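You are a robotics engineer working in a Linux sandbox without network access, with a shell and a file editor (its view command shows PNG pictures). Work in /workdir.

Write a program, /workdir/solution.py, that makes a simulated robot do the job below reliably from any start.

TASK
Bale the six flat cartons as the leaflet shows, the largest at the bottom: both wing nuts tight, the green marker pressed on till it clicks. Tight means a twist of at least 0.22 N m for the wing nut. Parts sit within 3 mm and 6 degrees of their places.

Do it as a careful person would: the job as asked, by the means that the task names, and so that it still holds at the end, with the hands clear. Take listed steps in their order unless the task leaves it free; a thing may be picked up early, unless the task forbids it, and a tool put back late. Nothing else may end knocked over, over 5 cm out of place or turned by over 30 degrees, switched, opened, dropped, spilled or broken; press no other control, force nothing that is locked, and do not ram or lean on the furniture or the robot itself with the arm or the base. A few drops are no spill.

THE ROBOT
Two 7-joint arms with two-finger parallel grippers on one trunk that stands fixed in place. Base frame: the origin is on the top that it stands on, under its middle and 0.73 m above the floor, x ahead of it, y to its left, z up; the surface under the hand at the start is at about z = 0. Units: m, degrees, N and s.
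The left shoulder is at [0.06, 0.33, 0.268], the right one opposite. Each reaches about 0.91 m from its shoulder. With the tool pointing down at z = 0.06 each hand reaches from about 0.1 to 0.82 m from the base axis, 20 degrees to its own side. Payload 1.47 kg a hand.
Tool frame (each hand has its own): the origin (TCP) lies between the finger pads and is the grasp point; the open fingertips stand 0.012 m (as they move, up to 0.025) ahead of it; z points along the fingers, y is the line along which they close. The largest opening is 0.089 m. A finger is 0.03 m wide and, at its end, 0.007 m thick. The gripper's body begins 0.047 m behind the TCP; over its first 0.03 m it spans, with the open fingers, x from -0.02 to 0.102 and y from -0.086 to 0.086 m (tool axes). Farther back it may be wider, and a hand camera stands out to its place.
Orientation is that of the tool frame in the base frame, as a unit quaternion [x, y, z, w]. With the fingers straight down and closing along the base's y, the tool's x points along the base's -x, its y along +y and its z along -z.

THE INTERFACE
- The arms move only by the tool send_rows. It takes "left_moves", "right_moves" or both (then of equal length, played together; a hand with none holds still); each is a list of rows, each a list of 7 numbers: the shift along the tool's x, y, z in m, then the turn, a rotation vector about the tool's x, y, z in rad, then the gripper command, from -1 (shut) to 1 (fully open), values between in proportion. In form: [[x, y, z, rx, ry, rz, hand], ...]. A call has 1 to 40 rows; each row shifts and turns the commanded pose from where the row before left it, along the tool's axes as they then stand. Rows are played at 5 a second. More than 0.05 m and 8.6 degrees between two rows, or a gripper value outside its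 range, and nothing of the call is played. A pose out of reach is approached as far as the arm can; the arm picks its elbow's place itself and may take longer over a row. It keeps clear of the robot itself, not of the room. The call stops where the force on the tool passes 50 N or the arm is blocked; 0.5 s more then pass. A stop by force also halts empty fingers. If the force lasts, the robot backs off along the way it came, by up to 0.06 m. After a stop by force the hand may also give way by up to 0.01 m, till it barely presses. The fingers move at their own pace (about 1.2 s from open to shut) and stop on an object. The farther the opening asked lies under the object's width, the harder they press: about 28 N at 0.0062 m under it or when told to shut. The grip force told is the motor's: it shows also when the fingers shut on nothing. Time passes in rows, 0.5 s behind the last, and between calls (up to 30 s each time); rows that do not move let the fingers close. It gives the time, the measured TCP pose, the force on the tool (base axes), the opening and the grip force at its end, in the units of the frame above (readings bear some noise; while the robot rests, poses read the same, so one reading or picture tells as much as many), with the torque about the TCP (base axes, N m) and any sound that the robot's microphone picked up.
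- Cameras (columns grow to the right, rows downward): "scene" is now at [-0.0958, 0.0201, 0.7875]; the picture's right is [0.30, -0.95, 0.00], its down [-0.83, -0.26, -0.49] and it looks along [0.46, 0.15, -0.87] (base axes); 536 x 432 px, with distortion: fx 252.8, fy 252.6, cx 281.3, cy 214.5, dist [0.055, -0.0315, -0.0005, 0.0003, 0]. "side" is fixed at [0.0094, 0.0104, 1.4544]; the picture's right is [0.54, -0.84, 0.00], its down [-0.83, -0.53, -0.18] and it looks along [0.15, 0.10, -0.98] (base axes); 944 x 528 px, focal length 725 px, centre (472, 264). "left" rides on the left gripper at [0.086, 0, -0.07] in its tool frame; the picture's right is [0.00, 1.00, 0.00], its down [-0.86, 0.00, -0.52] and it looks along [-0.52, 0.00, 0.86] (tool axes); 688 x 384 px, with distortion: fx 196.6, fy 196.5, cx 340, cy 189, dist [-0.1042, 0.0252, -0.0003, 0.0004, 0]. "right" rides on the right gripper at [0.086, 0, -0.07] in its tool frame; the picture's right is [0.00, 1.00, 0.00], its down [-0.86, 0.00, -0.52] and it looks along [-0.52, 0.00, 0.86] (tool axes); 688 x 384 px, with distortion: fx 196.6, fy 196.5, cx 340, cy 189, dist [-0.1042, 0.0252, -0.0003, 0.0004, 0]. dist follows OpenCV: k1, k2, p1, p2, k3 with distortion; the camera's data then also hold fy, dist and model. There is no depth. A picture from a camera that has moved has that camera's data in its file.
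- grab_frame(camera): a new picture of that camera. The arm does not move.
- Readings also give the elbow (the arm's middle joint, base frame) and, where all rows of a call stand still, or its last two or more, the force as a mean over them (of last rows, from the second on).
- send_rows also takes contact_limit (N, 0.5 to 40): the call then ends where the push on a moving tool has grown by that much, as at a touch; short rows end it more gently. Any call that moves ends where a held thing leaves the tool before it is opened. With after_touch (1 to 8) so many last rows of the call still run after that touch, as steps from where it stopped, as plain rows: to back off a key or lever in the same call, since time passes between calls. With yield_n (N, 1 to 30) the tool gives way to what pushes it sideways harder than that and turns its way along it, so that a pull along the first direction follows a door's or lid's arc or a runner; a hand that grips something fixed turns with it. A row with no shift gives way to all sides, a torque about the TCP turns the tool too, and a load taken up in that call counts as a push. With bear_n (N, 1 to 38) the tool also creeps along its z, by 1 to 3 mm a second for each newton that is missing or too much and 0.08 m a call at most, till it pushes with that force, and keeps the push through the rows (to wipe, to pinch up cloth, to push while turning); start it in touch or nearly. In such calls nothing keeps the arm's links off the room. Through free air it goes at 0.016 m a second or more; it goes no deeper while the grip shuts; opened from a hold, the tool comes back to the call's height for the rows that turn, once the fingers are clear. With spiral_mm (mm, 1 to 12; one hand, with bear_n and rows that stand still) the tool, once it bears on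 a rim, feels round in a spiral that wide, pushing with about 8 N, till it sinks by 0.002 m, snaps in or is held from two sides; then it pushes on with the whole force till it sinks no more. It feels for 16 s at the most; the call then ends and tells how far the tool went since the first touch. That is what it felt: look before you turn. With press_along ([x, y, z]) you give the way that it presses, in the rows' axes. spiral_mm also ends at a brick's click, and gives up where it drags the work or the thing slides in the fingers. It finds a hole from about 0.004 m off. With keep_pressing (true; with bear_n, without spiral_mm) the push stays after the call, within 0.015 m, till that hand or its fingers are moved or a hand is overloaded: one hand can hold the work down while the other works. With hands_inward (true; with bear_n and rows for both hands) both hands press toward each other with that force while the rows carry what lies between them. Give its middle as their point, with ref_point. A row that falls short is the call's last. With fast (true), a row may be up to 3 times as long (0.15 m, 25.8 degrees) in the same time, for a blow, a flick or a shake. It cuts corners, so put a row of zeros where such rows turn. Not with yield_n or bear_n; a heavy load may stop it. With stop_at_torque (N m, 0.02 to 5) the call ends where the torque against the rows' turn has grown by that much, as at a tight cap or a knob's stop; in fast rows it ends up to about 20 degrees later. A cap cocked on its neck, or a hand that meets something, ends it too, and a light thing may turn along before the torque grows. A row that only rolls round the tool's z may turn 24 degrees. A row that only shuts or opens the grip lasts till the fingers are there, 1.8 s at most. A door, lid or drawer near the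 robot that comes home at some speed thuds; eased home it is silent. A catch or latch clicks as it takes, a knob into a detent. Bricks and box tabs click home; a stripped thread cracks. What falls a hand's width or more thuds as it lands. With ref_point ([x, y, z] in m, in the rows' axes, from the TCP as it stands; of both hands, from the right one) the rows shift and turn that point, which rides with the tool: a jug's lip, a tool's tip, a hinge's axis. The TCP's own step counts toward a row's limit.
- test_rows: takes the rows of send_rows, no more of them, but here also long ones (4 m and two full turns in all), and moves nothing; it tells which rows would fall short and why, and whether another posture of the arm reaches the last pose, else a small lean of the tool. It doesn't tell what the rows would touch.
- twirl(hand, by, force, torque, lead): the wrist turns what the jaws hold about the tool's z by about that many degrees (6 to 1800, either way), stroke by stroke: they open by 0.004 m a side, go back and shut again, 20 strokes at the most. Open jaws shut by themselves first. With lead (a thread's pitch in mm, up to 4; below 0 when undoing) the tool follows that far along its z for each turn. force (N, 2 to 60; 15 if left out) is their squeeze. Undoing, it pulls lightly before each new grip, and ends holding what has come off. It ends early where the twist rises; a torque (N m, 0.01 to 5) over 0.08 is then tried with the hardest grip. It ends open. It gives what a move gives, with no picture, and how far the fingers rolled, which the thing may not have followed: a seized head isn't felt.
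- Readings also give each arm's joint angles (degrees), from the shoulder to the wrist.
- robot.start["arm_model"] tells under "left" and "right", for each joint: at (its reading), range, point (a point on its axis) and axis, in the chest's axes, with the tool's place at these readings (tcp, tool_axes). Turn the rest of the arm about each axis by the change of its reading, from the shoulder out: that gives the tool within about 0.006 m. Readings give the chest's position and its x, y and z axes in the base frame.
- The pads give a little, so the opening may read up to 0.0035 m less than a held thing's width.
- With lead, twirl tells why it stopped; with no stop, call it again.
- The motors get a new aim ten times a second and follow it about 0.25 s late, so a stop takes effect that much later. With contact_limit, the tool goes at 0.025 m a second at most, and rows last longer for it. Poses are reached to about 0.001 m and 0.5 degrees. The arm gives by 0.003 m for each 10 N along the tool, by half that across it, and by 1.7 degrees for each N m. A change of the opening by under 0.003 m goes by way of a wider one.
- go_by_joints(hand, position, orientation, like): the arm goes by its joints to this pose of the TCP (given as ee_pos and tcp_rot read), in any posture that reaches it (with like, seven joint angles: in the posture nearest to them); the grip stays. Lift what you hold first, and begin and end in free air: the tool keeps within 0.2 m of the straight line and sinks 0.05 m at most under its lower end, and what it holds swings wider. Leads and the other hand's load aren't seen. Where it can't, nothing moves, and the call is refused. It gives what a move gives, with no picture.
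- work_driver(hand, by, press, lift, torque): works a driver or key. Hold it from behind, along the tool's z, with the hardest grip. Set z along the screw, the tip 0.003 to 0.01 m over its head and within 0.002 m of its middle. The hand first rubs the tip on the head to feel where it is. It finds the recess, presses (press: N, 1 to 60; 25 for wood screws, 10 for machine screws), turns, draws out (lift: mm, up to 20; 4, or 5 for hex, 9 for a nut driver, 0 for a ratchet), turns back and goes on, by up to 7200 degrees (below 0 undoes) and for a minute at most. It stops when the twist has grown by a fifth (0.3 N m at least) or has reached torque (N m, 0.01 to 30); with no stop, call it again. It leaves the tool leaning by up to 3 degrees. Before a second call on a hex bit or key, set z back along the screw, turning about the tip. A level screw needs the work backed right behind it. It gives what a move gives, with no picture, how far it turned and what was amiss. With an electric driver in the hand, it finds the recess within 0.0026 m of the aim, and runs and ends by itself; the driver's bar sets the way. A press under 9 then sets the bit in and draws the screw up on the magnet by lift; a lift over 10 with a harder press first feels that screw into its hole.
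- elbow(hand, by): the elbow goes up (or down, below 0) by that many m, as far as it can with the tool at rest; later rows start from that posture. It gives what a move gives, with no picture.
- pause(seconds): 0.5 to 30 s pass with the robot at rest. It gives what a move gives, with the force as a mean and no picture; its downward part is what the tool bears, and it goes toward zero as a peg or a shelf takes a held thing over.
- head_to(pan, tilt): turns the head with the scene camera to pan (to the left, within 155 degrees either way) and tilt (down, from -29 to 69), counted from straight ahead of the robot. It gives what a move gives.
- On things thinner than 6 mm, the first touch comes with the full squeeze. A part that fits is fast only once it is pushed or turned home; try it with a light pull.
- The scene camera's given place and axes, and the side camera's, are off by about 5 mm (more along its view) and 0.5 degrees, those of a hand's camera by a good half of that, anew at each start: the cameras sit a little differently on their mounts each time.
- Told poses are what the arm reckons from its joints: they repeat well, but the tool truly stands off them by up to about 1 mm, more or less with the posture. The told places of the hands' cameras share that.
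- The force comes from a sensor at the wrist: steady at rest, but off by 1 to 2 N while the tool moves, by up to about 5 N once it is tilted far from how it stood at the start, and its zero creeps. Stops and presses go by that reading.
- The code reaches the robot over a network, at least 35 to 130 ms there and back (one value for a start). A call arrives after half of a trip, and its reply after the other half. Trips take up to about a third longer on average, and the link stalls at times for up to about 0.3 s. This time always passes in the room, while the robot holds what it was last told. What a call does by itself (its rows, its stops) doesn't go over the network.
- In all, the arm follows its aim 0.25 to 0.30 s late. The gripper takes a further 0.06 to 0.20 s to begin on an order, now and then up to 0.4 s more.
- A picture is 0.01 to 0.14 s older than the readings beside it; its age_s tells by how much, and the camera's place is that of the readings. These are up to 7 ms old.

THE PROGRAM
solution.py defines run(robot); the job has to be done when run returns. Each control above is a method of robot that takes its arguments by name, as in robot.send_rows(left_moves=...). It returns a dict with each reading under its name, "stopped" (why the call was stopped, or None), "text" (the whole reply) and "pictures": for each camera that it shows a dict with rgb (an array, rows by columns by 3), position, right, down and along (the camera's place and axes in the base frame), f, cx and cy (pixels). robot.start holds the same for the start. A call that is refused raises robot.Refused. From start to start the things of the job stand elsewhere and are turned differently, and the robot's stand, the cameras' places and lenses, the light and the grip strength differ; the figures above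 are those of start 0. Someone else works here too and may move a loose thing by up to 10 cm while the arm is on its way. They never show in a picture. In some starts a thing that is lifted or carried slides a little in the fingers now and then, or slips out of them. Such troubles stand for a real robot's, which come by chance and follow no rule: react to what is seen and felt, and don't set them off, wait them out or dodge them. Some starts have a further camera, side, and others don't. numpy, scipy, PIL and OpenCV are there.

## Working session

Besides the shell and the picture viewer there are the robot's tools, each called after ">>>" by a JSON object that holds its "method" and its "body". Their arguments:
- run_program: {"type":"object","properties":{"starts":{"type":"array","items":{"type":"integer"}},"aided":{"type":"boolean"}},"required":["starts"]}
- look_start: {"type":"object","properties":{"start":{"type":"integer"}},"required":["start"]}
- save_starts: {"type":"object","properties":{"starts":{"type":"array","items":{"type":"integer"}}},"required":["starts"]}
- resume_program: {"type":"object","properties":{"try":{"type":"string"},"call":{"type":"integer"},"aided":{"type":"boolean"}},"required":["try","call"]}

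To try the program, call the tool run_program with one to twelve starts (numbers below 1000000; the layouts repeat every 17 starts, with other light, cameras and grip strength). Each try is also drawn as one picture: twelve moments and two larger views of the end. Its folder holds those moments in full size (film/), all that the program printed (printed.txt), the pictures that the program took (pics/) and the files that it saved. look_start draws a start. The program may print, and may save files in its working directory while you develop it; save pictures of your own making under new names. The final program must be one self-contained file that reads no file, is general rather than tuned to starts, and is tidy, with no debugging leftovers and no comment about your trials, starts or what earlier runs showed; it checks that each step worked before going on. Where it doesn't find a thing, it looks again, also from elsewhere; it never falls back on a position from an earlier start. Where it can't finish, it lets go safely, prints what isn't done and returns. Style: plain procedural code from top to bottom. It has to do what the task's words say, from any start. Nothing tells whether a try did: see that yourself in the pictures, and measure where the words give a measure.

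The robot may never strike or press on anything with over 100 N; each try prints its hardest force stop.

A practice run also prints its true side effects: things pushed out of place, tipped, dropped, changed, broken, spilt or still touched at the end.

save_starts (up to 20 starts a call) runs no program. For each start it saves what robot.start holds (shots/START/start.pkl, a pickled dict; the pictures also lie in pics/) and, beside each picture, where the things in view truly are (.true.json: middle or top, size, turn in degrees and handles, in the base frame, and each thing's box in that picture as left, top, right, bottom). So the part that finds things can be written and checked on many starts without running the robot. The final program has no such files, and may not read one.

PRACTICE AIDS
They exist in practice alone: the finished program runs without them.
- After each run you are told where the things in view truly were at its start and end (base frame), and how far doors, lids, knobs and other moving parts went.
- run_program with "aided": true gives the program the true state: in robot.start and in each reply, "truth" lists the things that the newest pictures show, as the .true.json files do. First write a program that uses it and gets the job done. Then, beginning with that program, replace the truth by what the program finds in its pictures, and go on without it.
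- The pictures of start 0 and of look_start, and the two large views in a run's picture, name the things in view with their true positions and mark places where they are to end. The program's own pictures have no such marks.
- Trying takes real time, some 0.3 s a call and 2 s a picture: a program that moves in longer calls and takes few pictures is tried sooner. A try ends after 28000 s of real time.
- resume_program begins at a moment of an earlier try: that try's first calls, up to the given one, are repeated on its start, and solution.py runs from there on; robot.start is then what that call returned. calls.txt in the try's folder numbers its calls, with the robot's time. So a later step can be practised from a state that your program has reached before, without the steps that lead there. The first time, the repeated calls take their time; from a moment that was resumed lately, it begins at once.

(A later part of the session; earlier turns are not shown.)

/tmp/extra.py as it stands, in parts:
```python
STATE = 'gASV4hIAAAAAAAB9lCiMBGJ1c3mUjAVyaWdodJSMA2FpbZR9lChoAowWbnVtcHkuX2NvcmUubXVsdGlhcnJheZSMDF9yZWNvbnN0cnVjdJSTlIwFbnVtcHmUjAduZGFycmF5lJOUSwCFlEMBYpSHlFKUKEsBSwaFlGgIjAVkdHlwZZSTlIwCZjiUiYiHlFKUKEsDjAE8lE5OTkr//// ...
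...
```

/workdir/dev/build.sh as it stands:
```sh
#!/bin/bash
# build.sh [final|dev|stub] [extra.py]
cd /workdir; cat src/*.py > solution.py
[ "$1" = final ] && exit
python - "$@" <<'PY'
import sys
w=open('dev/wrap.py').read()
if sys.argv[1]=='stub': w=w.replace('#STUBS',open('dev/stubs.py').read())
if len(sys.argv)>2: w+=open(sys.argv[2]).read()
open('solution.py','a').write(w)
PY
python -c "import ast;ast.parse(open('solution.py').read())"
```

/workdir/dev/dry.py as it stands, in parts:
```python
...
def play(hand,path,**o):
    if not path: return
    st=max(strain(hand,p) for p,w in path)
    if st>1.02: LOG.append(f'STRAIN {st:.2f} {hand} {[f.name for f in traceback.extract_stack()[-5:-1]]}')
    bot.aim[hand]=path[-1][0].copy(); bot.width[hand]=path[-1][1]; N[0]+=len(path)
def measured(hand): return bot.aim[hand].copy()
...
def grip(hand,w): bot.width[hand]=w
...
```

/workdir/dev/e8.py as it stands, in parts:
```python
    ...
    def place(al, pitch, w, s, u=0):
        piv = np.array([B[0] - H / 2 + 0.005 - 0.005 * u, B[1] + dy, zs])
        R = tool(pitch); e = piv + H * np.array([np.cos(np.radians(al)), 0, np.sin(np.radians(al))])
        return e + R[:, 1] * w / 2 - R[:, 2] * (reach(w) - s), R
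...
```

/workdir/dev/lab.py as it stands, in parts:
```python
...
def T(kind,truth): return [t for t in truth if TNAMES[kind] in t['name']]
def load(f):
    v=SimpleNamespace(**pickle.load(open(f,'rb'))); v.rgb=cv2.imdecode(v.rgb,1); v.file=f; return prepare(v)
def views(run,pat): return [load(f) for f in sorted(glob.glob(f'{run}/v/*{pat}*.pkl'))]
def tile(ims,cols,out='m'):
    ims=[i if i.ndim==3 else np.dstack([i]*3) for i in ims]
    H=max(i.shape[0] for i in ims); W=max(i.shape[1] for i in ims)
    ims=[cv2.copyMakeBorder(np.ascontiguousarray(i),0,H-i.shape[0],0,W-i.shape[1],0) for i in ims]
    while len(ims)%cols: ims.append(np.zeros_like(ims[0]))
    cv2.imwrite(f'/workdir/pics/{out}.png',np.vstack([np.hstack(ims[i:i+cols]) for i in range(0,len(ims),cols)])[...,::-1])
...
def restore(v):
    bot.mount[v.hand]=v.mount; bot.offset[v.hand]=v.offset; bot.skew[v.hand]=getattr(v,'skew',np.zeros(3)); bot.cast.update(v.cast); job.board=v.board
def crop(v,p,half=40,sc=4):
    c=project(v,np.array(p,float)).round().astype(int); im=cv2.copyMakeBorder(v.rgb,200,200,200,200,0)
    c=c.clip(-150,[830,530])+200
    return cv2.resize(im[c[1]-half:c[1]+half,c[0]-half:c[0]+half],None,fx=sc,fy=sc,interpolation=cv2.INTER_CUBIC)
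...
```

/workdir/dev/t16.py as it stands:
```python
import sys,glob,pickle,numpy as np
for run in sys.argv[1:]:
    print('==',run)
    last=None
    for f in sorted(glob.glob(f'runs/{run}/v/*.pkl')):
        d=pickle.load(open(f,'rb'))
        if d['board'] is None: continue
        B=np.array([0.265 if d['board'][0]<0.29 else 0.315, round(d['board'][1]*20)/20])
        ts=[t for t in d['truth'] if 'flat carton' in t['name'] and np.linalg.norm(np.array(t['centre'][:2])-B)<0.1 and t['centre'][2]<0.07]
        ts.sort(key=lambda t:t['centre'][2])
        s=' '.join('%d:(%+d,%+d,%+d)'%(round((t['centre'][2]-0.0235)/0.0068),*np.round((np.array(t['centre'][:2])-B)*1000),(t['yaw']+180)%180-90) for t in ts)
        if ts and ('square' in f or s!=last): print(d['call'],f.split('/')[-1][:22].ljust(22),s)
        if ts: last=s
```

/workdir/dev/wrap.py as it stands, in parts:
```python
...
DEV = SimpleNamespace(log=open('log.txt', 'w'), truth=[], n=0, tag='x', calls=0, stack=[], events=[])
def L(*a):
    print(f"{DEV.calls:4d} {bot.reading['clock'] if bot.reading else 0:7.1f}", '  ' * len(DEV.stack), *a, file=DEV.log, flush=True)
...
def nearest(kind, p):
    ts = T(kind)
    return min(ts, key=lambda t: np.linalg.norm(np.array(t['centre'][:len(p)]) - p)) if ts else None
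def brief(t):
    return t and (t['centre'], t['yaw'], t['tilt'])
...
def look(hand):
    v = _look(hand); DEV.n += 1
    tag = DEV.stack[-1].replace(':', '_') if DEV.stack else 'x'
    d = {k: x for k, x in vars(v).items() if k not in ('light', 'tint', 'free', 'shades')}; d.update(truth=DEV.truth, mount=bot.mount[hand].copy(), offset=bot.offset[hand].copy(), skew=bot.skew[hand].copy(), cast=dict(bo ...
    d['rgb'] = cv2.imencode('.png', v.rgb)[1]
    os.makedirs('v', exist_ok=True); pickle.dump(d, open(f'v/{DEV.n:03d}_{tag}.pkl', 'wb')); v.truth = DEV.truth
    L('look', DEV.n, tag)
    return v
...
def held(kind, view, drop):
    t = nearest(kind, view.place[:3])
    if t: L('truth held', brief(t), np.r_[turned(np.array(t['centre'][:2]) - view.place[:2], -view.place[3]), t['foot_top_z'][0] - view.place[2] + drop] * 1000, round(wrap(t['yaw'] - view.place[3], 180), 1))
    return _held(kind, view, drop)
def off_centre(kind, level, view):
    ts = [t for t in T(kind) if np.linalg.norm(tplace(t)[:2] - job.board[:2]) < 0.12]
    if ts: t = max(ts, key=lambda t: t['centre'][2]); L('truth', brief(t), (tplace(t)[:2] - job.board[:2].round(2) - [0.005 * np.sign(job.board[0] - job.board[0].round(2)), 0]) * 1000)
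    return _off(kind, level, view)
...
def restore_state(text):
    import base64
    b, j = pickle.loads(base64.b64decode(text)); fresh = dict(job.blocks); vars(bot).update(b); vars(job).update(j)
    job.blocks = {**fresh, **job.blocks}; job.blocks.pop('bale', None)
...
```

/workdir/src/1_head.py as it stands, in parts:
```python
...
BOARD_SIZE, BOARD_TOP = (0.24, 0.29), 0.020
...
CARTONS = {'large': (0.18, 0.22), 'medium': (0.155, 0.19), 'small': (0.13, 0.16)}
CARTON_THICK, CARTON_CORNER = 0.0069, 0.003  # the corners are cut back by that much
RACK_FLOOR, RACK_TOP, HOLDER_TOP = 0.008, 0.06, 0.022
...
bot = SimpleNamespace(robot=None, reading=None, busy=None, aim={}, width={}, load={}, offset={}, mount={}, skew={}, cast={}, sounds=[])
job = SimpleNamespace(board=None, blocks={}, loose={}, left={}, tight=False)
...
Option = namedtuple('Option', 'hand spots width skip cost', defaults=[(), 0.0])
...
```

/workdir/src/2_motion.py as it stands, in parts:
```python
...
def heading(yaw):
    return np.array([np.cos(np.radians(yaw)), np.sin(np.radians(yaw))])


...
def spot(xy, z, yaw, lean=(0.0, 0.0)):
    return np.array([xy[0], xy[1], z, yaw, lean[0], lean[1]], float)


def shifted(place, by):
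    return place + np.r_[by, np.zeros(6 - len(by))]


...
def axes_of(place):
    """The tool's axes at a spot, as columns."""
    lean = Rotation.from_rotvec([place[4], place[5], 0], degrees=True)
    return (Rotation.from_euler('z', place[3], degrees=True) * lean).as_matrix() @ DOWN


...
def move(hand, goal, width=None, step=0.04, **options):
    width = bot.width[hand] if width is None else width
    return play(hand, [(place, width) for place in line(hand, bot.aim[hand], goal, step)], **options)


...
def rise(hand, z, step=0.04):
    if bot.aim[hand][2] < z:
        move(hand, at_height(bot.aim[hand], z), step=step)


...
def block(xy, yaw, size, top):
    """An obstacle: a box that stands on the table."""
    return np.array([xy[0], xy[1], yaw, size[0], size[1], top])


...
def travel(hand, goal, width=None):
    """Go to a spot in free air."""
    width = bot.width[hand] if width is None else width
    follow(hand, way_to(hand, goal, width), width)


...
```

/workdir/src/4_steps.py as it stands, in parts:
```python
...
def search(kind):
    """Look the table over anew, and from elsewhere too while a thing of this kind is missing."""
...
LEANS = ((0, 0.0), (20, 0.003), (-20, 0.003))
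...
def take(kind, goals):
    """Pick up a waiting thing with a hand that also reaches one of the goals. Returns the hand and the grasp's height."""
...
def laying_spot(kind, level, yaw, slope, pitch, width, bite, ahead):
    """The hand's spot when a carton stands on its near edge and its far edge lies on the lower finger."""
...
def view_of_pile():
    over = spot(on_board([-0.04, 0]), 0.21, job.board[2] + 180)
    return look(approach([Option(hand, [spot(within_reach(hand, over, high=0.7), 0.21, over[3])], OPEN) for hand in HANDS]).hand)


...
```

```bash
cd /workdir && grep -h " board \[" runs/03[0-3]*/log.txt runs/040*/log.txt | cut -c1-170 | sed 's/  */ /g' | awk '$1<100'; cat dev/t10.py; cat dev/lab.py
```

```text
 68 125.3 board [ 0.3151 0.0992 -0.088 ] offsets {'right': array([0.0008, 0.0015, 0.0001]), 'left': array([-0.0008, -0.0015, 0.0008])} leaflets [array([ 0.6161, -
 70 126.3 board [ 0.2649 0.1502 -0.0068] offsets {'right': array([-0.0003, -0.0004, 0.0003]), 'left': array([ 0.0003, 0.0004, -0.0002])} leaflets [array([ 0.5632
 69 124.4 board [0.3145 0.1499 0.0579] offsets {'right': array([-0.0007, 0.0011, 0.0002]), 'left': array([ 0.0007, -0.0011, 0.0001])} leaflets [array([ 0.6143, -
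 73 126.7 board [0.3153 0.1998 0.077 ] offsets {'right': array([-0.0012, -0.0003, 0.0001]), 'left': array([0.0012, 0.0003, 0.0003])} leaflets [array([ 0.616 , -0.583
 70 120.7 board [0.315 0.1002 0.0657] offsets {'right': array([-0.001 , -0.0003, 0.0002]), 'left': array([0.001 , 0.0003, 0. ])} leaflets [array([ 0.6143, -0.685
 70 125.4 board [ 0.3153 0.2997 -0.0093] offsets {'right': array([-0.0001, -0.001 , 0. ]), 'left': array([0.0001, 0.001 , 0.0002])} leaflets [array([ 0.6158, -0.
 70 123.2 board [0.3154 0.2001 0.0852] offsets {'right': array([-0. , -0.0008, -0.0001]), 'left': array([0. , 0.0008, 0. ])} leaflets [array([0.6019, 0.224
 72 132.8 board [0.2646 0.15 0.0771] offsets {'right': array([-0.0006, 0.0012, -0.0001]), 'left': array([ 0.0006, -0.0012, 0.0002])} leaflets [array([ 0.5653, -
 72 126.7 board [ 0.3149 0.2998 -0.0354] offsets {'right': array([-0.0012, -0. , 0.0004]), 'left': array([0.0012, 0. , 0.0001])} leaflets [array([ 0.6137, -
 70 123.7 board [ 0.3143 0.3002 -0.0567] offsets {'right': array([-0.0002, 0.0009, 0.0002]), 'left': array([ 0.0002, -0.0009, 0.0001])} leaflets [array([ 0.6188
 72 127.0 board [ 0.2652 0.1505 -0.0066] offsets {'right': array([0.0013, 0.0002, 0.0004]), 'left': array([-0.0013, -0.0002, 0.0001])} leaflets [array([ 0.563 , -
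import sys,re,numpy as np
C={'large': (0.18, 0.22), 'medium': (0.155, 0.19), 'small': (0.13, 0.16)}
for run in sys.argv[1:]:
    cur=None; pend=[]
    for l in open(f'/workdir/runs/{run}/log.txt'):
        m=re.search(r'board \[\s*(\S+)\s+(\S+)',l)
        if m and 'offsets' in l:
            B=np.array([.315 if float(m[1])>.29 else .265, round(float(m[2])/.05)*.05]); 
            if cur is None: print(run,l[l.index('board'):l.index('leaflets')])
        m=re.search(r'> push_edge (\w+) \S+ \[\s*(\S+)\s+(\S+?)\s*\] (\S+) (\S+)',l)
        if m: cur=(m[1],np.array([float(m[2]),float(m[3])]),float(m[4]),float(m[5]))
        m=re.search(r"\. (\w) \d+ \{'contact_limit': 5\} \[(\S+), (\S+), (\S+)\] a \[(\S+),",l)
        if m and cur:
            p=np.array([float(m[2]),float(m[3])])-B; k,side,al,tr=cur
            pend.append(f"{m[1]}{'xy'[int(abs(side[1]))]}{'+' if side.sum()>0 else '-'} yaw{m[5]} z{float(m[4])*1000:.1f} gap {1000*(p@side-np.abs(side)@C[k]/2):.1f}{' STOP' if 'TOUCH' in l else ''}"); cur=None
        m=re.search(r'truth \(\[(\S+), (\S+), (\S+)\], (\S+), \d+\) \[',l)
        if m and 'held' not in l:
            print('   ',' | '.join(pend) or 'LAID','=>',((np.array([float(m[1]),float(m[2])])-B)*1000).round(),m[4],'z',m[3]); pend=[]
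import pickle,glob,sys,os,time,json
exec(''.join(open(f).read() for f in sorted(glob.glob('/workdir/src/*.py'))))
np.set_printoptions(precision=3,suppress=True,linewidth=200)
for h in HANDS: bot.mount[h]=np.zeros(6); bot.offset[h]=np.zeros(3); bot.skew[h]=np.zeros(3)
TNAMES = {'post': 'guide post', 'bar': 'press bar', 'nut': 'wing nut', 'marker': 'bale marker', 'large': 'large flat', 'medium': 'medium flat', 'small': 'small flat', 'leaflet': 'leaflet'}
def T(kind,truth): return [t for t in truth if TNAMES[kind] in t['name']]
def load(f):
    v=SimpleNamespace(**pickle.load(open(f,'rb'))); v.rgb=cv2.imdecode(v.rgb,1); v.file=f; return prepare(v)
def views(run,pat): return [load(f) for f in sorted(glob.glob(f'{run}/v/*{pat}*.pkl'))]
def tile(ims,cols,out='m'):
    ims=[i if i.ndim==3 else np.dstack([i]*3) for i in ims]
    H=max(i.shape[0] for i in ims); W=max(i.shape[1] for i in ims)
    ims=[cv2.copyMakeBorder(np.ascontiguousarray(i),0,H-i.shape[0],0,W-i.shape[1],0) for i in ims]
    while len(ims)%cols: ims.append(np.zeros_like(ims[0]))
    cv2.imwrite(f'/workdir/pics/{out}.png',np.vstack([np.hstack(ims[i:i+cols]) for i in range(0,len(ims),cols)])[...,::-1])
def poly(im,v,pts,col=(255,0,255),sc=1,closed=True):
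    pts=np.asarray(pts,float); q=np.vstack([np.linspace(a,b,12) for a,b in zip(pts,np.roll(pts,-1,0))][:None if closed else -1])
    cv2.polylines(im,[np.round(((project(v,q)+.5)*sc-.5)*16).astype(np.int32)],False,col,1,cv2.LINE_AA,4)
def drawblock(im,v,b,col=(255,0,255),sc=1):
    c=b[:2]+turned(np.array([[1,1],[1,-1],[-1,-1],[-1,1]])*b[3:5]/2,b[2])
    poly(im,v,at_level(c,0),col,sc); poly(im,v,at_level(c,b[5]),col,sc)
    for p in c: poly(im,v,[[*p,0],[*p,b[5]]],col,sc)
RUNS=sorted(glob.glob('/workdir/runs/026_*'))+sorted(glob.glob('/workdir/runs/025_*'))
def alltruth(vs): return list({(t['name'],tuple(np.round(np.array(t['centre'])/0.004))):t for v in vs for t in v.truth}.values())
def boardof(tr): return np.r_[np.mean([t['centre'][:2] for t in T('post',tr)],0)+[.07,.285],0]

def tplace(t,k):
    p=np.array([*t['centre'][:2],t['yaw']])
    if k=='leaflet': p[2]+=90; p[:2]-=0.0765*heading(p[2])
    if k=='large' and abs(t['tilt']-92)<1.5: p[1]-=0.003
    return p
def setup(r,cal=True):
    for h in HANDS: bot.mount[h]=np.zeros(6); bot.offset[h]=np.zeros(3)
    vs=views(r,'survey')[:5]; rk=views(r,'rack')[:3]; tr=alltruth(vs+rk); B=boardof(tr); balance(vs); job.blocks.clear()
    job.blocks['robot']=[block(xy, 0, (0.11, 0.11), 0.3) for xy in (*SHOULDER.values(), (0, 0))]; job.blocks['wall']=[block((B[0]+.52,0),0,(0.2,3),1)]
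    fix_board(B+[0.003,-0.002,0.3]); bs={}
    if cal:
        for h in HANDS:
            cv=views(r,'calibrate_'+h); bot.offset[h]=cv[0].offset*[0,0,1]; bs[h]=(fit_mount(h,cv+[v for v in vs+rk if v.hand==h])-B,0)
        for h in HANDS: bot.offset[h][:2]=bs[h][0][:2]
    fix_board(B)
    return vs,rk,tr,B,bs

def restore(v):
    bot.mount[v.hand]=v.mount; bot.offset[v.hand]=v.offset; bot.skew[v.hand]=getattr(v,'skew',np.zeros(3)); bot.cast.update(v.cast); job.board=v.board
def crop(v,p,half=40,sc=4):
    c=project(v,np.array(p,float)).round().astype(int); im=cv2.copyMakeBorder(v.rgb,200,200,200,200,0)
    c=c.clip(-150,[830,530])+200
    return cv2.resize(im[c[1]-half:c[1]+half,c[0]-half:c[0]+half],None,fx=sc,fy=sc,interpolation=cv2.INTER_CUBIC)
def plot(curves,top,w=720,h=200):
    im=np.full((h,w,3),255,np.uint8); rng=np.random.default_rng(0); cv2.line(im,(w//2,0),(w//2,h),(0,0,0))
    for c in curves: cv2.polylines(im,[np.c_[np.linspace(0,w,len(c)),h-1-np.asarray(c)/top*h].astype(np.int32)],False,rng.integers(0,220,3).tolist())
    return im
```

```bash
cd /workdir && cat > /tmp/a.py <<'EOF'
exec(open('/workdir/dev/lab.py').read())
ims=[]
for n in ('049','050','051','052'):
    v=views('runs/040_start54',n)[0]; restore(v)
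    ims.append(crop(v,[0.265,0.15,0.06],110,2.5))
tile(ims,2)
EOF
python /tmp/a.py; python dev/t10.py 040_start54 040_start49 033_start29 033_start37 030_start4 | cut -c1-200
```

```text
040_start54 board [ 0.2652  0.1505 -0.0066] offsets {'right': array([0.0013, 0.0002, 0.0004]), 'left': array([-0.0013, -0.0002,  0.0001])} 
    LAID => [-3.  1.] -90.0 z 0.024
    rx- yaw-90 z46.9 gap 6.4 | ry+ yaw180 z47.1 gap 7.5 | ry+ yaw-180 z48.3 gap 0.4 => [0. 1.] -90.0 z 0.024
    LAID => [-4.  2.] -90.0 z 0.031
    rx- yaw-90 z53.1 gap 6.7 | ry+ yaw-180 z54.0 gap 7.2 => [-1.  1.] -90.0 z 0.031
    ly+ yaw-180 z161.7 gap 231.0 => [-2.  3.] -90.0 z 0.038
    rx- yaw-90 z60.7 gap 5.5 | ry+ yaw-180 z60.1 gap 7.2 | ly+ yaw0 z61.0 gap -0.0 => [ 1. -0.] -90.0 z 0.038
    LAID => [-3.  2.] -90.0 z 0.044
    rx- yaw-90 z67.7 gap 6.0 | ry+ yaw180 z67.0 gap 6.9 | ry+ yaw-180 z68.0 gap -0.4 => [ 0. -1.] -90.0 z 0.044
    LAID => [-1.  1.] -90.0 z 0.051
    LAID => [-1.  2.] -90.0 z 0.058
    ly+ yaw-180 z80.7 gap 7.0 | ly+ yaw180 z81.3 gap -0.4 => [ 1. -6.] -88.0 z 0.058
    lx+ yaw90 z80.9 gap 6.9 | ly- yaw-180 z81.0 gap 4.2 | ly- yaw-180 z80.6 gap 4.0 => [0. 4.] -88.0 z 0.058
    lx+ yaw90 z81.0 gap 6.2 | ly+ yaw180 z81.0 gap 6.7 | ly+ yaw180 z82.1 gap 0.1 => [-1. -2.] -90.0 z 0.058
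040_start49 board [ 0.3143  0.3002 -0.0567] offsets {'right': array([-0.0002,  0.0009,  0.0002]), 'left': array([ 0.0002, -0.0009,  0.0001])} 
    LAID => [-3.  1.] -90.0 z 0.024
    lx- yaw-90 z47.2 gap 0.0 => [-1.  1.] -90.0 z 0.024
    LAID => [-4.  5.] -90.0 z 0.031
    lx- yaw-90 z54.1 gap 0.5 | ly+ yaw180 z53.2 gap 5.9 | ly+ yaw0 z53.1 gap 7.1 => [-2. -0.] -90.0 z 0.031
    LAID => [-2. -1.] -90.0 z 0.038
    lx- yaw90 z61.1 gap 0.2 => [ 0. -0.] -90.0 z 0.038
    LAID => [-1.  1.] -90.0 z 0.044
    ly+ yaw180 z67.1 gap 6.7 | ly+ yaw0 z67.4 gap 6.6 => [-1. -0.] -90.0 z 0.044
    LAID => [-2. -2.] -90.0 z 0.051
    ly- yaw180 z74.1 gap 5.7 | ry- yaw0 z73.6 gap 6.0 => [-2.  1.] -89.0 z 0.051
    LAID => [-1.  4.] -90.0 z 0.058
    ly+ yaw-180 z81.3 gap 6.5 | ly+ yaw180 z80.3 gap 6.0 => [-1. -1.] -90.0 z 0.058
033_start29 board [0.3154 0.2001 0.0852] offsets {'right': array([-0.    , -0.0008, -0.0001]), 'left': array([0.    , 0.0008, 0.    ])} 
    LAID => [-3.  0.] -90.0 z 0.024
    rx- yaw-90 z46.8 gap 5.4 => [1. 0.] -90.0 z 0.024
    rx+ yaw-90 z46.9 gap 5.1 => [-2.  0.] -90.0 z 0.024
    LAID => [-4.  2.] -90.0 z 0.031
    rx- yaw-90 z53.2 gap 6.1 | ly+ yaw-180 z53.3 gap 7.0 | ry+ yaw0 z53.5 gap 6.7 => [1. 0.] -90.0 z 0.031
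    LAID => [0. 2.] -90.0 z 0.038
    ly+ yaw180 z60.5 gap 5.9 | ry+ yaw0 z60.1 gap 6.9 => [0. 0.] -90.0 z 0.038
    LAID => [0. 3.] -90.0 z 0.044
    ly+ yaw-180 z66.8 gap 6.6 | ry+ yaw0 z67.1 gap 6.4 => [0. 0.] -90.0 z 0.044
    LAID => [0. 4.] -90.0 z 0.051
    lx+ yaw90 z74.1 gap 5.8 | ly+ yaw-180 z73.5 gap 7.0 | ry+ yaw-180 z73.5 gap 7.0 => [-1.  0.] -90.0 z 0.051
    LAID => [1. 3.] -90.0 z 0.058
    lx+ yaw90 z81.0 gap 6.6 | ly+ yaw-180 z80.4 gap 7.1 | ry+ yaw-180 z80.5 gap 6.7 => [0. 0.] -90.0 z 0.058
033_start37 board [0.2646 0.15   0.0771] offsets {'right': array([-0.0006,  0.0012, -0.0001]), 'left': array([ 0.0006, -0.0012,  0.0002])} 
    LAID => [-4. -0.] -90.0 z 0.024
    rx- yaw-90 z45.6 gap 6.0 | ly- yaw180 z46.7 gap 6.4 | ly- yaw0 z46.7 gap 6.3 => [ 1. -0.] -90.0 z 0.024
    LAID => [-3.  1.] -90.0 z 0.031
    rx- yaw-90 z52.9 gap 6.6 => [0. 2.] -90.0 z 0.031
    LAID => [-4.  1.] -90.0 z 0.038
    rx- yaw-90 z60.2 gap 5.8 => [1. 1.] -90.0 z 0.038
    LAID => [-19.  46.] -78.0 z 0.083
030_start4 board [0.3145 0.1499 0.0579] offsets {'right': array([-0.0007,  0.0011,  0.0002]), 'left': array([ 0.0007, -0.0011,  0.0001])} 
    LAID => [-3. -1.] -90.0 z 0.024
    rx- yaw-90 z47.0 gap 7.5 | ry- yaw180 z46.2 gap 7.4 | ry- yaw0 z47.4 gap 6.9 => [-1. -0.] -90.0 z 0.024
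    LAID => [-3. -0.] -90.0 z 0.031
    rx- yaw-90 z53.5 gap 7.5 => [-1. -0.] -90.0 z 0.031
    LAID => [-6. -1.] -90.0 z 0.038
    rx- yaw-90 z60.0 gap 7.7 | ry- yaw-180 z60.4 gap 6.5 | ry- yaw0 z59.9 gap 6.8 => [-1. -0.] -90.0 z 0.038
    LAID => [-5. -0.] -90.0 z 0.044
    rx- yaw-90 z67.5 gap 7.2 => [-1.  1.] -90.0 z 0.044
    LAID => [-7.  3.] -90.0 z 0.051
    rx- yaw-90 z73.8 gap 6.7 | ry+ yaw180 z74.2 gap 7.2 | ry+ yaw180 z74.2 gap 6.7 => [-1. -0.] -90.0 z 0.051
    LAID => [-5.  3.] -90.0 z 0.058
    rx- yaw-90 z80.2 gap 7.1 | ry+ yaw180 z81.1 gap 7.3 | ry+ yaw180 z81.2 gap 7.1 => [-1. -0.] -90.0 z 0.058
```

View /workdir/pics/m.png

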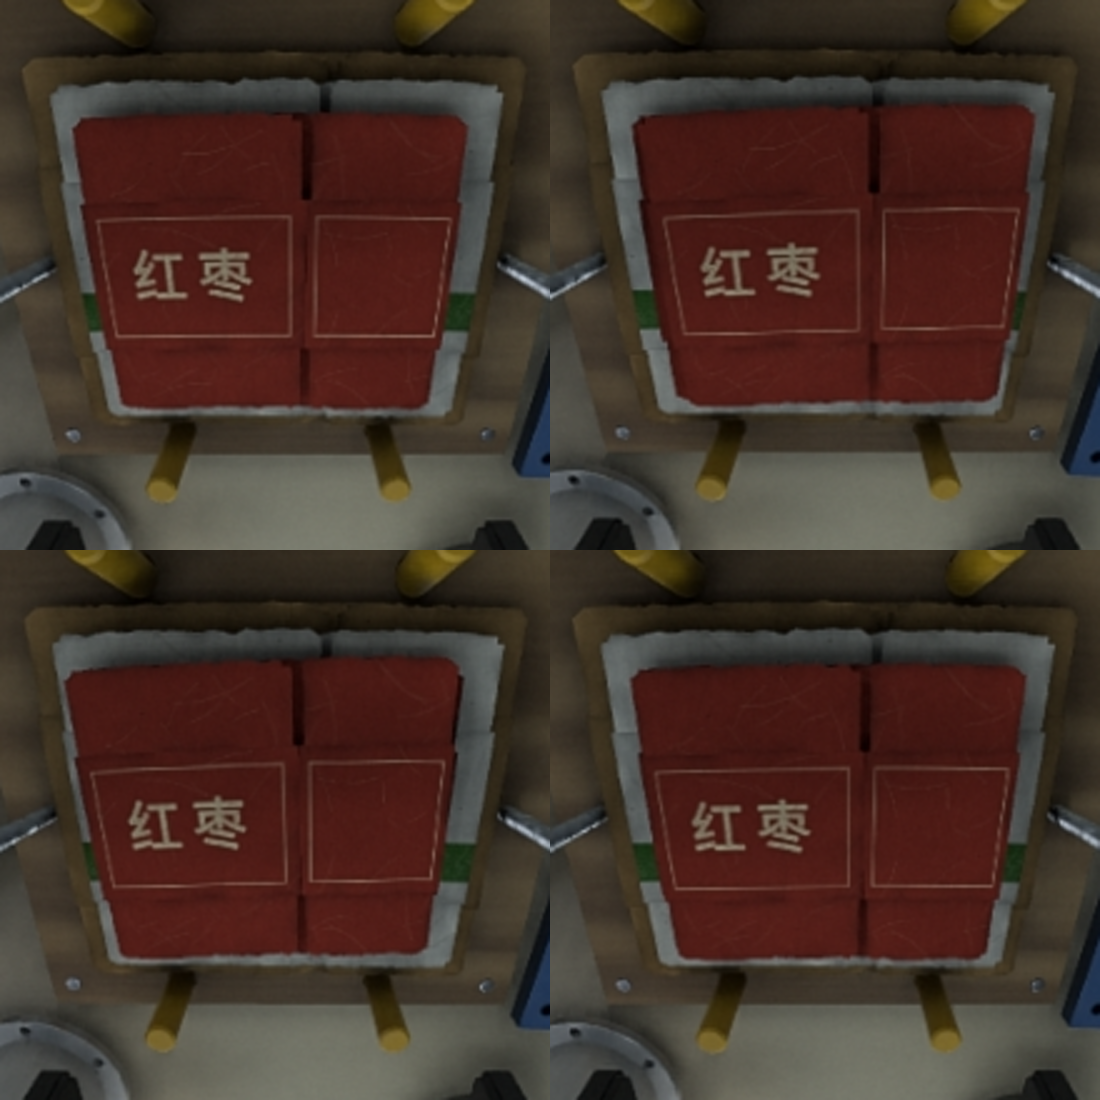

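```bash
cd /workdir && grep -H "truth held" runs/029*/log.txt runs/03[0-3]*/log.txt runs/040*/log.txt | sed 's/  */ /g; s/runs.//; s/.log.txt//; s/truth held//' | python -c "
import sys,re
n=0
for l in sys.stdin:
    m=re.search(r', (\d+)\) \[\s*(\S+)\s+(\S+)\s+(\S+?)\s*\] (\S+)',l); n+=1
    if m and (int(m[1])>=2 or abs(float(m[2]))>3 or abs(float(m[4]))>2): print(l.strip()[:130])
print(n)"; python dev/t10.py 029_start0 029_start1 030_start1 | grep LAID; grep -E "> lay_carton|truth \(\[0.3[0-9]*, 0.[3-7]" runs/029_start0/log.txt runs/030_start1/log.txt | sed 's/  */ /g' | cut -c1-150
```

```text
029_start0: 160 274.3  ([0.418, 0.087, 0.085], 90.0, 0) [-3.4324 0.6303 0.3 ] -29.7
029_start0: 451 819.1  ([0.314, 0.131, 0.138], -90.0, 0) [19.6071 -0.6556 -0.5 ] 0.0
029_start0: 455 822.9  ([0.315, 0.152, 0.113], -90.0, 0) [19.5071 -0.1556 0. ] 0.0
029_start1: 158 294.9  ([0.417, 0.039, 0.059], -130.0, 0) [ 5.5965 0.8909 -8.7 ] 34.9
029_start1: 164 304.1  ([0.416, 0.04, 0.059], -130.0, 1) [ 5.7004 1.2771 -9.6 ] 34.9
029_start1: 169 324.6  ([0.41, 0.032, 0.06], -130.0, 0) [ 5.0182 0.5636 -8.7 ] 34.1
029_start1: 174 338.4  ([0.411, 0.031, 0.06], -130.0, 0) [ 5.0928 0.7123 -8.4 ] 36.1
029_start1: 180 359.7  ([0.405, 0.037, 0.06], -129.0, 0) [ 4.1187 0.5729 -7.5 ] 37.6
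029_start1: 621 1148.8  ([0.314, 0.129, 0.138], -90.0, 0) [29.1835 0.7553 -1.3 ] 0.2
029_start1: 625 1152.6  ([0.314, 0.099, 0.113], -90.0, 0) [30.3838 0.6587 -0.1 ] 0.2
030_start1: 423 799.3  ([0.314, 0.067, 0.139], 90.0, 0) [32.3 -0.3 -0.9] 0.0
030_start4: 422 793.0  ([0.315, 0.117, 0.138], 90.0, 0) [32.7013 0.4075 -0.5 ] -0.2
033_start29: 438 791.8  ([0.315, 0.179, 0.139], -90.0, 0) [20.4997 -0.116 -1. ] -0.3
033_start29: 442 795.6  ([0.315, 0.201, 0.112], -90.0, 0) [20.7974 -0.5177 -0.1 ] -0.3
033_start37: 89 182.9  ([0.165, 0.209, 0.059], 0.0, 0) [-3.0396 -0.362 0.2 ] 45.2
033_start40: 85 172.4  ([0.274, 0.463, 0.008], -89.0, 90) [ 0.9023 119.3643 -47. ] -59.0
040_start49: 101 187.6  ([0.214, 0.238, 0.085], 30.0, 0) [-3.0648 -0.3116 0.2 ] -89.9
040_start49: 409 679.5  ([0.315, 0.333, 0.139], -90.0, 0) [32.7999 0.1318 -0.8 ] 0.4
040_start54: 464 799.8  ([0.265, 0.185, 0.132], -89.0, 5) [ 34.8987 -0.2962 -17.5 ] 0.5
104
    LAID => [-3. -1.] -90.0 z 0.024
    LAID => [-4. -1.] -90.0 z 0.031
    LAID => [-7.  1.] -90.0 z 0.038
    LAID => [-15.   1.] -90.0 z 0.044
    LAID => [-4.  6.] -90.0 z 0.051
    LAID => [-4.  7.] -90.0 z 0.058
    LAID => [-3.  3.] -90.0 z 0.024
    LAID => [-4. -2.] -90.0 z 0.031
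    LAID => [-7. -2.] -90.0 z 0.038
    LAID => [-7. -3.] -90.0 z 0.044
    LAID => [-8.  2.] -90.0 z 0.051
    LAID => [-6.  0.] -90.0 z 0.058
    LAID => [-3.  1.] -90.0 z 0.024
    LAID => [-4.  2.] -90.0 z 0.031
    LAID => [-6.  2.] -90.0 z 0.038
    LAID => [-5.  2.] -90.0 z 0.044
    LAID => [-11.   5.] -90.0 z 0.051
    LAID => [-5.  3.] -90.0 z 0.058
runs/029_start0/log.txt: 166 280.9 > lay_carton large 0.02
runs/029_start0/log.txt: 170 285.8 truth ([0.315, 0.454, 0.098], 0.0, 92) score 0.24 err [-1.1 -3. -1.2]
runs/029_start0/log.txt: 208 360.1 > lay_carton large 0.0269
runs/029_start0/log.txt: 233 397.8 > lay_carton large 0.0269
runs/029_start0/log.txt: 238 429.8 truth ([0.315, 0.522, 0.098], 0.0, 92) score 0.25 err [-1.3 -1.3 -0.1]
runs/029_start0/log.txt: 264 481.2 > lay_carton medium 0.0338
runs/029_start0/log.txt: 271 494.4 truth ([0.315, 0.492, 0.086], 0.0, 90) score 0.40 err [ 0.2 -0.5 0.3]
runs/029_start0/log.txt: 308 563.6 > lay_carton medium 0.0407
runs/029_start0/log.txt: 314 575.5 truth ([0.315, 0.39, 0.086], 0.0, 90) score 0.36 err [ 0.7 0.2 -0.3]
runs/029_start0/log.txt: 340 628.9 > lay_carton small 0.0476
runs/029_start0/log.txt: 347 642.6 truth ([0.315, 0.424, 0.073], 0.0, 90) score 0.30 err [ 5.7 -0.5 0.5]
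runs/029_start0/log.txt: 351 646.0 truth ([0.315, 0.424, 0.073], 0.0, 90) score 0.33 err [ 6.4 -0.5 0.8]
runs/029_start0/log.txt: 390 715.9 > lay_carton small 0.05450000000000001
runs/029_start0/log.txt: 396 728.0 truth ([0.315, 0.356, 0.073], 0.0, 90) score 0.30 err [ 5.4 -0.5 1. ]
runs/029_start0/log.txt: 400 731.3 truth ([0.315, 0.356, 0.073], 0.0, 90) score 0.31 err [ 6.7 -0. 0.8]
runs/030_start1/log.txt: 154 300.9 > lay_carton large 0.02
runs/030_start1/log.txt: 158 306.6 truth ([0.315, 0.472, 0.098], 0.0, 92) score 0.26 err [ 0.5 -3.6 -0.2]
runs/030_start1/log.txt: 183 353.4 > lay_carton large 0.0269
runs/030_start1/log.txt: 188 359.5 truth ([0.315, 0.404, 0.098], 0.0, 92) score 0.30 err [ 7.3 -2.6 -0.4]
runs/030_start1/log.txt: 227 435.4 > lay_carton medium 0.0338
runs/030_start1/log.txt: 232 445.5 truth ([0.315, 0.442, 0.086], 0.0, 90) score 0.35 err [ 0.8 -0.1 -0.3]
runs/030_start1/log.txt: 272 524.6 > lay_carton medium 0.0407
runs/030_start1/log.txt: 278 536.8 truth ([0.315, 0.34, 0.086], 0.0, 90) score 0.33 err [ 0.8 -0.3 -0.1]
runs/030_start1/log.txt: 318 616.0 > lay_carton small 0.0476
runs/030_start1/log.txt: 323 626.4 truth ([0.315, 0.374, 0.073], 0.0, 90) score 0.27 err [ 5.5 0.4 -0.6]
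runs/030_start1/log.txt: 363 697.4 > lay_carton small 0.05450000000000001
runs/030_start1/log.txt: 369 709.5 truth ([0.315, 0.306, 0.073], 0.0, 90) score 0.27 err [ 3. -0.6 0.6]
```

```bash
cd /workdir && cat > dev/t17.py <<'EOF'
exec(open('/workdir/dev/lab.py').read())
import collections
S=collections.defaultdict(list)
for run in sorted(glob.glob('runs/030_*')+glob.glob('runs/033_*')+glob.glob('runs/04*')):
    R=collections.defaultdict(list)
    for v in views(run,'square_carton'):
        restore(v); kind=v.stack[-1].split(':')[1]
        ts=[t for t in T(kind,v.truth) if np.linalg.norm(np.array(t['centre'][:2])-job.board[:2])<0.03]
        if not ts: continue
        t=max(ts,key=lambda t:t['centre'][2]); level=BOARD_TOP+round((t['centre'][2]-0.0235)/0.0068)*CARTON_THICK
        o=off_centre(kind,level,v); e=(np.array([o[0],o[1:].mean()])+job.board[:2]-t['centre'][:2])*1000
        if np.abs(o).max()<0.0035: R[kind].append(e); S[kind].append(e)
    if R: print(run,v.hand,'board err',((job.board[:2]-[0.265 if job.board[0]<.29 else .315,round(job.board[1]*20)/20])*1000).round(1),{k:(np.mean(e,0).round(1).tolist(),len(e)) for k,e in R.items()})
for k,e in S.items(): print(k,np.mean(e,0).round(2),np.std(e,0).round(2),len(e))
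EOF
python dev/t17.py
cat > /tmp/a.py <<'EOF'
exec(open('/workdir/dev/lab.py').read())
ims=[]
for n in ('038','039','040','050','051','052'):
    v=views('runs/040_start49',n+'_take')[0]; restore(v)
    ims.append(cv2.resize(v.rgb[:230,190:490],None,fx=1.6,fy=1.6))
tile(ims,3)
EOF
python /tmp/a.py
```

```text
runs/030_start1 right board err [ 0.1 -0.8] {'large': ([0.3, -1.8], 3), 'medium': ([0.1, -0.8], 2), 'small': ([0.6, -0.9], 2)}
runs/030_start4 right board err [-0.5 -0.1] {'large': ([0.0, -0.5], 4), 'medium': ([-0.4, -0.5], 2), 'small': ([0.8, -0.5], 2)}
runs/033_start29 right board err [0.4 0.1] {'large': ([1.1, 0.0], 5), 'medium': ([0.6, -0.4], 4), 'small': ([1.8, -0.4], 3)}
runs/033_start37 left board err [-0.4  0. ] {'large': ([0.2, -0.8], 4), 'medium': ([-0.4, -0.9], 1)}
runs/040_start49 left board err [-0.7  0.2] {'large': ([0.0, -0.7], 3), 'medium': ([-0.4, 0.3], 4), 'small': ([0.7, 0.4], 3)}
runs/040_start54 left board err [0.2 0.5] {'large': ([1.0, 0.1], 4), 'medium': ([0.7, 0.6], 4), 'small': ([1.4, 0.4], 3)}
large [ 0.51 -0.52] [0.58 0.68] 23
medium [ 0.16 -0.09] [0.54 0.6 ] 17
small [ 1.1  -0.12] [0.51 0.59] 13
```

View /workdir/pics/m.png

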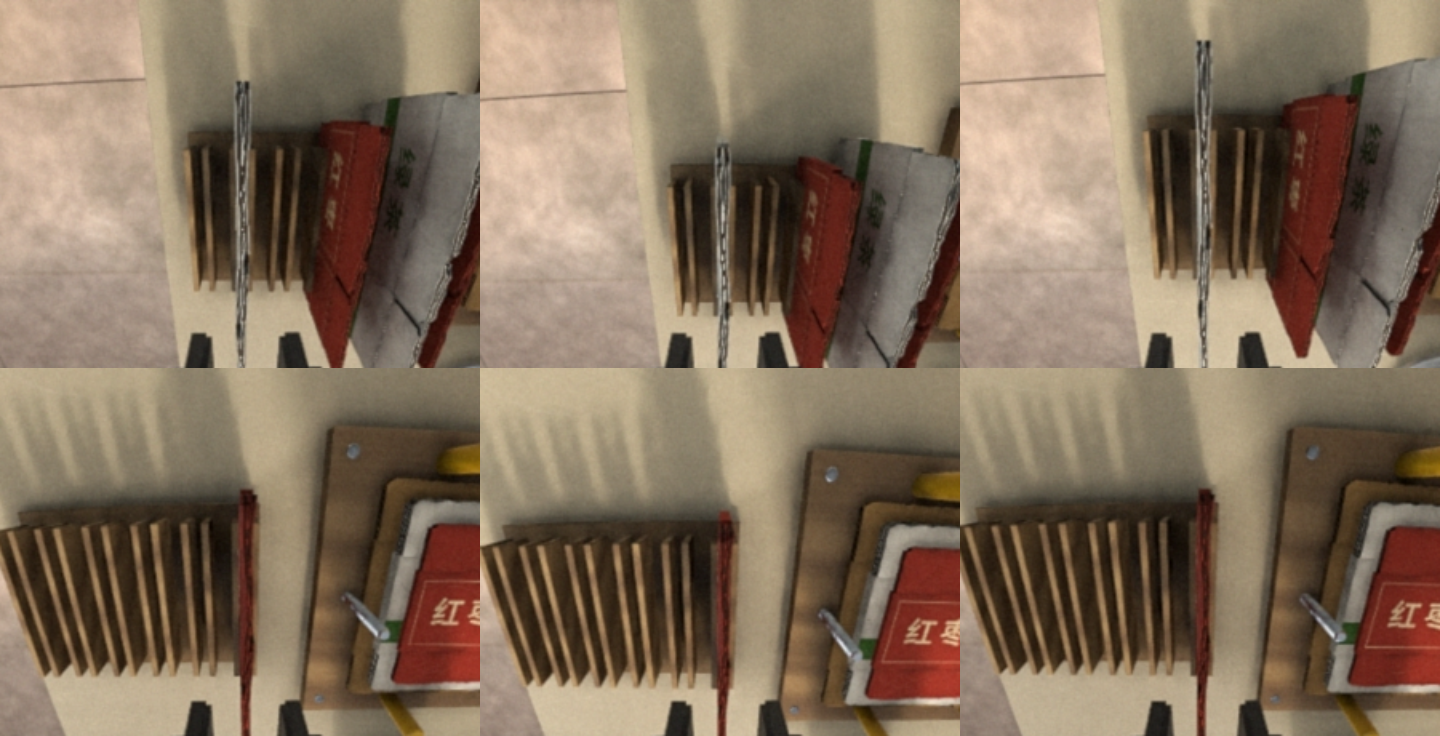

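```bash
cd /workdir && cat dev/mk.sh dev/x7.py dev/x8.py dev/inject.py; ls runs/040_start49/ck; cat dev/dry.py; cp -r src /tmp/src_040; mkdir -p old && cp -r src old/src_040
```

```text
#!/bin/bash
# mk.sh checkpoint.pkl|- extra.py ... : dev build with a STATE constant and experiments
cd /workdir; ck=$1; shift
{ if [ "$ck" != - ]; then echo "STATE = '$(base64 -w0 $ck)'"; fi; cat "$@"; } > /tmp/extra.py
bash dev/build.sh dev /tmp/extra.py
def half_turn(nut, **options):
    nut.start[2] = 0
    return True
def patch_state():
    restore_state(STATE)
    job.blocks['pile'] = [block(job.board, job.board[2], CARTONS[k], BOARD_TOP + (i + 1) * CARTON_THICK) for i, k in enumerate(['large', 'large', 'medium', 'medium', 'small', 'small'])]
    job.blocks['bar'] = [block(job.board, job.board[2] + 90, BAR_SIZE, BAR_TOP)]
    job.blocks['pin'] = [block(job.board, 0, (0.008, 0.008), STACK_TOP + PIN_TOP)]
def bale():
    patch_state()
    for kind, step, args, drops in (('nut', start_nut, [on_board(STUDS)[1]], 2), ('marker', set_marker, [], 2)):
        DEV.drops = drops
        try:
            with_part(kind, step, *args)
        except Trouble as e:
            event('GAVE UP', kind, str(e)); free_hands()
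def attempt(*a):
    try: rescue(*a)
    except Trouble as e: event('GAVE UP', str(e)); free_hands()
def bale():
    patch_state()
    remember('nut', job.loose['nut'][:1])
    for lean, xy in (((50, 0), [0.42, -0.06]), ((-50, 20), [0.43, -0.05])):
        hand, drop = take('nut', [spot(job.board, 0.15, y) for y in EVERY_WAY]); rise(hand, drop + 0.03)
        o = approach([Option(hand, [spot(xy, 0.08, y, lean)], opening(hand)) for y in EVERY_WAY])
        bot.load.clear(); grip(hand, 0.05); rise(hand, 0.16)
        attempt('nut', at_level(xy, 0.01), None, False)
TRIES = 4

# ---- dev: let a part go on the way, to practise getting it back
DEV.drops = 0; DEV.rng = np.random.default_rng(int(time.time()))
_follow = follow
def follow(hand, spots, width):
    if spots is not None and hand in bot.load and DEV.drops > 0 and any(s.startswith('fit') for s in DEV.stack):
        DEV.drops -= 1; k = int(DEV.rng.integers(0, max(len(spots) - 2, 1))); w = opening(hand) + 0.014
        event('release at', spots[min(k + 2, len(spots) - 1)][:3].round(3).tolist())
        spots = spots + spots[-1:] * 12
        load = bot.load.pop(hand)
        play(hand, [(p, w if k <= i < k + 5 else 0) for i, p in enumerate(spots[:k + 12])])
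        bot.load[hand] = load; grip(hand, 0); spots = spots[k + 11:]
    return _follow(hand, spots, width)
0070_post.pkl
0089_post.pkl
0112_post.pkl
0136_post.pkl
0157_large.pkl
0187_large.pkl
0230_medium.pkl
0273_medium.pkl
0310_small.pkl
0351_small.pkl
0396_bar.pkl
0417_nut.pkl
0478_nut.pkl
0611_marker.pkl
# offline planning check: perfect kinematics, no physics
import glob,json,sys,pickle,traceback
src=''.join(open(f).read() for f in sorted(glob.glob('/workdir/src/*.py'))); exec(src)
np.set_printoptions(precision=3,suppress=True,linewidth=200)
def layout(s):
    ts={}
    for f in glob.glob(f'/workdir/shots/{s}/pics/*.true.json'):
        d=json.load(open(f)); d=d['things'] if isinstance(d,dict) else d
        for t in d: ts[(t['name'],tuple(t.get('centre',[])))]=t
    return list(ts.values())
TNAMES = {'post': 'guide post', 'bar': 'press bar', 'nut': 'wing nut', 'marker': 'bale marker', 'large': 'large flat', 'medium': 'medium flat', 'small': 'small flat', 'leaflet': 'leaflet'}
def T(kind): return [t for t in TR if TNAMES[kind] in t['name']]
def tplace(t): return np.array([*t['centre'][:2], t['yaw']])
LOG=[]; W={'left':0,'right':0}
def play(hand,path,**o):
    if not path: return
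    st=max(strain(hand,p) for p,w in path)
    if st>1.02: LOG.append(f'STRAIN {st:.2f} {hand} {[f.name for f in traceback.extract_stack()[-5:-1]]}')
    bot.aim[hand]=path[-1][0].copy(); bot.width[hand]=path[-1][1]; N[0]+=len(path)
def measured(hand): return bot.aim[hand].copy()
def opening(hand): return max(bot.width[hand],0.0)
def holds(h,k): return True
def look(hand): return SimpleNamespace(hand=hand,place=measured(hand))
def feel(hand,goal,force):
    move(hand,goal); return traceback.extract_stack()[-2].name=='calibrate'
def raise_elbow(hand,goal): bot.aim[hand]=goal
def fit_mount(*a): return BOARD()
def balance(v): pass
def in_reach(*a): return True
def BOARD(): return np.r_[np.mean([t['centre'][:2] for t in T('post')],0)+[.07,.285],0]
def locate(kind,view,place): return place
def held(*a): return 0
CNT=[0]
def off_centre(*a):
    CNT[0]+=1
    return np.ones(3)*[0,.004,-.004][CNT[0]%3]
def half_turn(nut,**o): move(nut.hand,nut.start,0.062); nut.start[2]=BAR_TOP+NUT_GRASP; return True
def press(hand,f,**o): bot.sounds.append('snap')
def find(views,kind,around=None):
    B=BOARD()
    if kind=='board': return [B]
    if kind=='leaflet':
        t=(T('leaflet') or [dict(centre=[0.6,0.33],yaw=-90)])[0]
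        return [np.r_[np.array(t['centre'][:2])-0.0765*heading(t['yaw']+90),t['yaw']+90],B+[.225,-.78,0]]
    if kind in CARTONS: return [B+[0,y,0] for y in dict(small=(.206,.274),medium=(.24,.342),large=(.304,.372))[kind]]
    return [tplace(t)*[1,1,kind not in('post','marker')] for t in T(kind)]
_ap=approach
def approach(options):
    r=_ap(options); room=clearance(r.spots,hand_points(r.hand,r.width),r.skip); fr=traceback.extract_stack()
    st=max(strain(r[0],p) for p in r[1])
    if room<0.005 or r[1][0][5] or st>.93: LOG.append(f'{fr[-3].name}/{fr[-2].name} {r[0]} {r[1][-1]} room {room:.4f} strain {st:.2f}')
    return r
def search(kind): raise ValueError(sys.exc_info()[1])
def free_hands(): raise ValueError(repr(sys.exc_info()[1])+str([f.name for f in traceback.extract_tb(sys.exc_info()[2])]))
def settle(views,kind,place,*a,**k): return place,1.0
def grip(hand,w): bot.width[hand]=w
class R:
    Refused=KeyError
if __name__=='__main__':
  for s in map(int,sys.argv[1:]) if len(sys.argv)>1 else range(17):
    TR=layout(s); job.blocks.clear(); bot.load.clear(); job.loose.clear(); bot.busy=None; job.board=None; LOG.clear(); N=[0]; CNT[0]=0
    bot.reading={h+k:v for h in HANDS for k,v in (('_elbow',[0,0,1]),('_joint angles',[0]*7))}
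    for h in HANDS: bot.aim[h]=spot(PARK[h],HIGH,0); bot.width[h]=OPEN
    R.start=bot.reading
    try: run(R); res='ok'
    except Exception as e: res=repr(e)+str([f.name for f in traceback.extract_tb(e.__traceback__)][2:])
    print(s,res,N); 
    for l in dict.fromkeys(LOG): print('    ',l)
```

```bash
cd /workdir
cat > dev/x9.py <<'EOF'
END_OUT = 0.094
FAULTS = iter([(0, 0, 0), (4, 0.005, None), (0, 0.010, 0), (-6, 0, 0), (0, 0, 0), (6, 0.006, -0.006)])
_grasps = grasps
def grasps(kind, place):
    th, dz, dx = DEV.fault
    short, long = CARTONS[kind]
    if dx is None: dx = -(short - 0.001) * np.tan(np.radians(th))
    return [(spot(place[:2] - (long / 2 - END_OUT + dx) * heading(yaw), RACK_FLOOR + short - 0.001 + dz, yaw, (0, th)), 0.024) for yaw in (place[2], place[2] + 180)]
def taking_options(kind, index, place):
    neighbours = [(other, slot) for other in CARTONS for slot in (0, 1) if kind in CARTONS]
    return [Option(hand, [shifted(g, [0, 0, 0.07]), g], width, [(kind, index), *neighbours]) for g, width in grasps(kind, place) for hand in ['left']]
def lay_carton(kind, level):
    global LEANS
    DEV.fault = next(FAULTS); LEANS = ((DEV.fault[0], 0),)
    short, long = CARTONS[kind]
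    ahead = 0.005 if kind == 'large' else 0.015
    stand = laying_spot(kind, level, job.board[2] + 90, 50, 50, CARTON_THICK, 0.026, ahead)
    aside = -(long / 2 - END_OUT) * heading(stand[3])
    stand = shifted(stand, aside)
    hand, height = take(kind, [stand])
    rise(hand, height + 0.06, step=0.02)
    travel(hand, shifted(stand, [*0.02 * heading(job.board[2]), 0.11]))
    backward = -axes_of(stand)[:, 2]
    move(hand, shifted(stand, 0.03 * backward))
    L('fault', DEV.fault, 'stand', stand)
    DEV.stack.append('air:' + kind); L('truth', brief(nearest(kind, stand[:3]))) if look(hand) else 0; DEV.stack.pop()
    move(hand, shifted(stand, 0.0007 * backward), step=0.001, contact_limit=1.2)
    L('early %.4f' % ((measured(hand) - stand)[:3] @ backward))
    bot.load.clear()
    grip(hand, CARTON_THICK + 0.005)
    move(hand, stand, step=0.004)
    DEV.stack.append('stand:' + kind); v = look(hand); DEV.stack.pop()
    L('truth', [brief(t) for t in DEV.truth if 'flat carton' in t['name'] and abs(t['centre'][1] - job.board[1]) < 0.1])
    last_slope, path = np.degrees(np.arcsin(0.023 / short)), []
    for share in np.arange(1, 17) / 16:
        width = CARTON_THICK + (0.085 - CARTON_THICK) * min(1, 1.15 * share)
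        path.append((shifted(laying_spot(kind, level, stand[3], 50 + (last_slope - 50) * share, 50 + 13 * share ** 1.5, width,
                                 0.026 - 0.006 * share, ahead - 0.005 * share), aside), width))
    play(hand, path)
    move(hand, shifted(bot.aim[hand], -0.035 * axes_of(bot.aim[hand])[:, 2]), step=0.005)
    rise(hand, 0.15)
    DEV.stack.append('square_carton:' + kind); view_of_pile(); DEV.stack.pop()
def bale():
    restore_state(STATE)
    for count, kind in enumerate(['large', 'large', 'medium', 'medium', 'small', 'small']):
        level = BOARD_TOP + count * CARTON_THICK
        lay_carton(kind, level); job.left[kind] -= 1
        job.blocks['pile'].append(block(job.board, job.board[2], CARTONS[kind], level + CARTON_THICK))
EOF
bash dev/mk.sh runs/040_start49/ck/0157_large.pkl dev/x9.py; grep -n -m3 -A2 "^ *15[67]" runs/040_start49/calls.txt | cut -c1-160; python - <<'EOF'
exec(open('/workdir/dev/lab.py').read())
print(axes_of(spot((0,0),0,90,(0,5))))
EOF
```

```text
156:156 276.8 s pause
157:157 276.9 s grab_frame
158-158 277.1 s test_rows
159-159 280.9 s send_rows
[[-0.    -1.    -0.   ]
 [-0.996  0.    -0.087]
 [ 0.087  0.    -0.996]]
```

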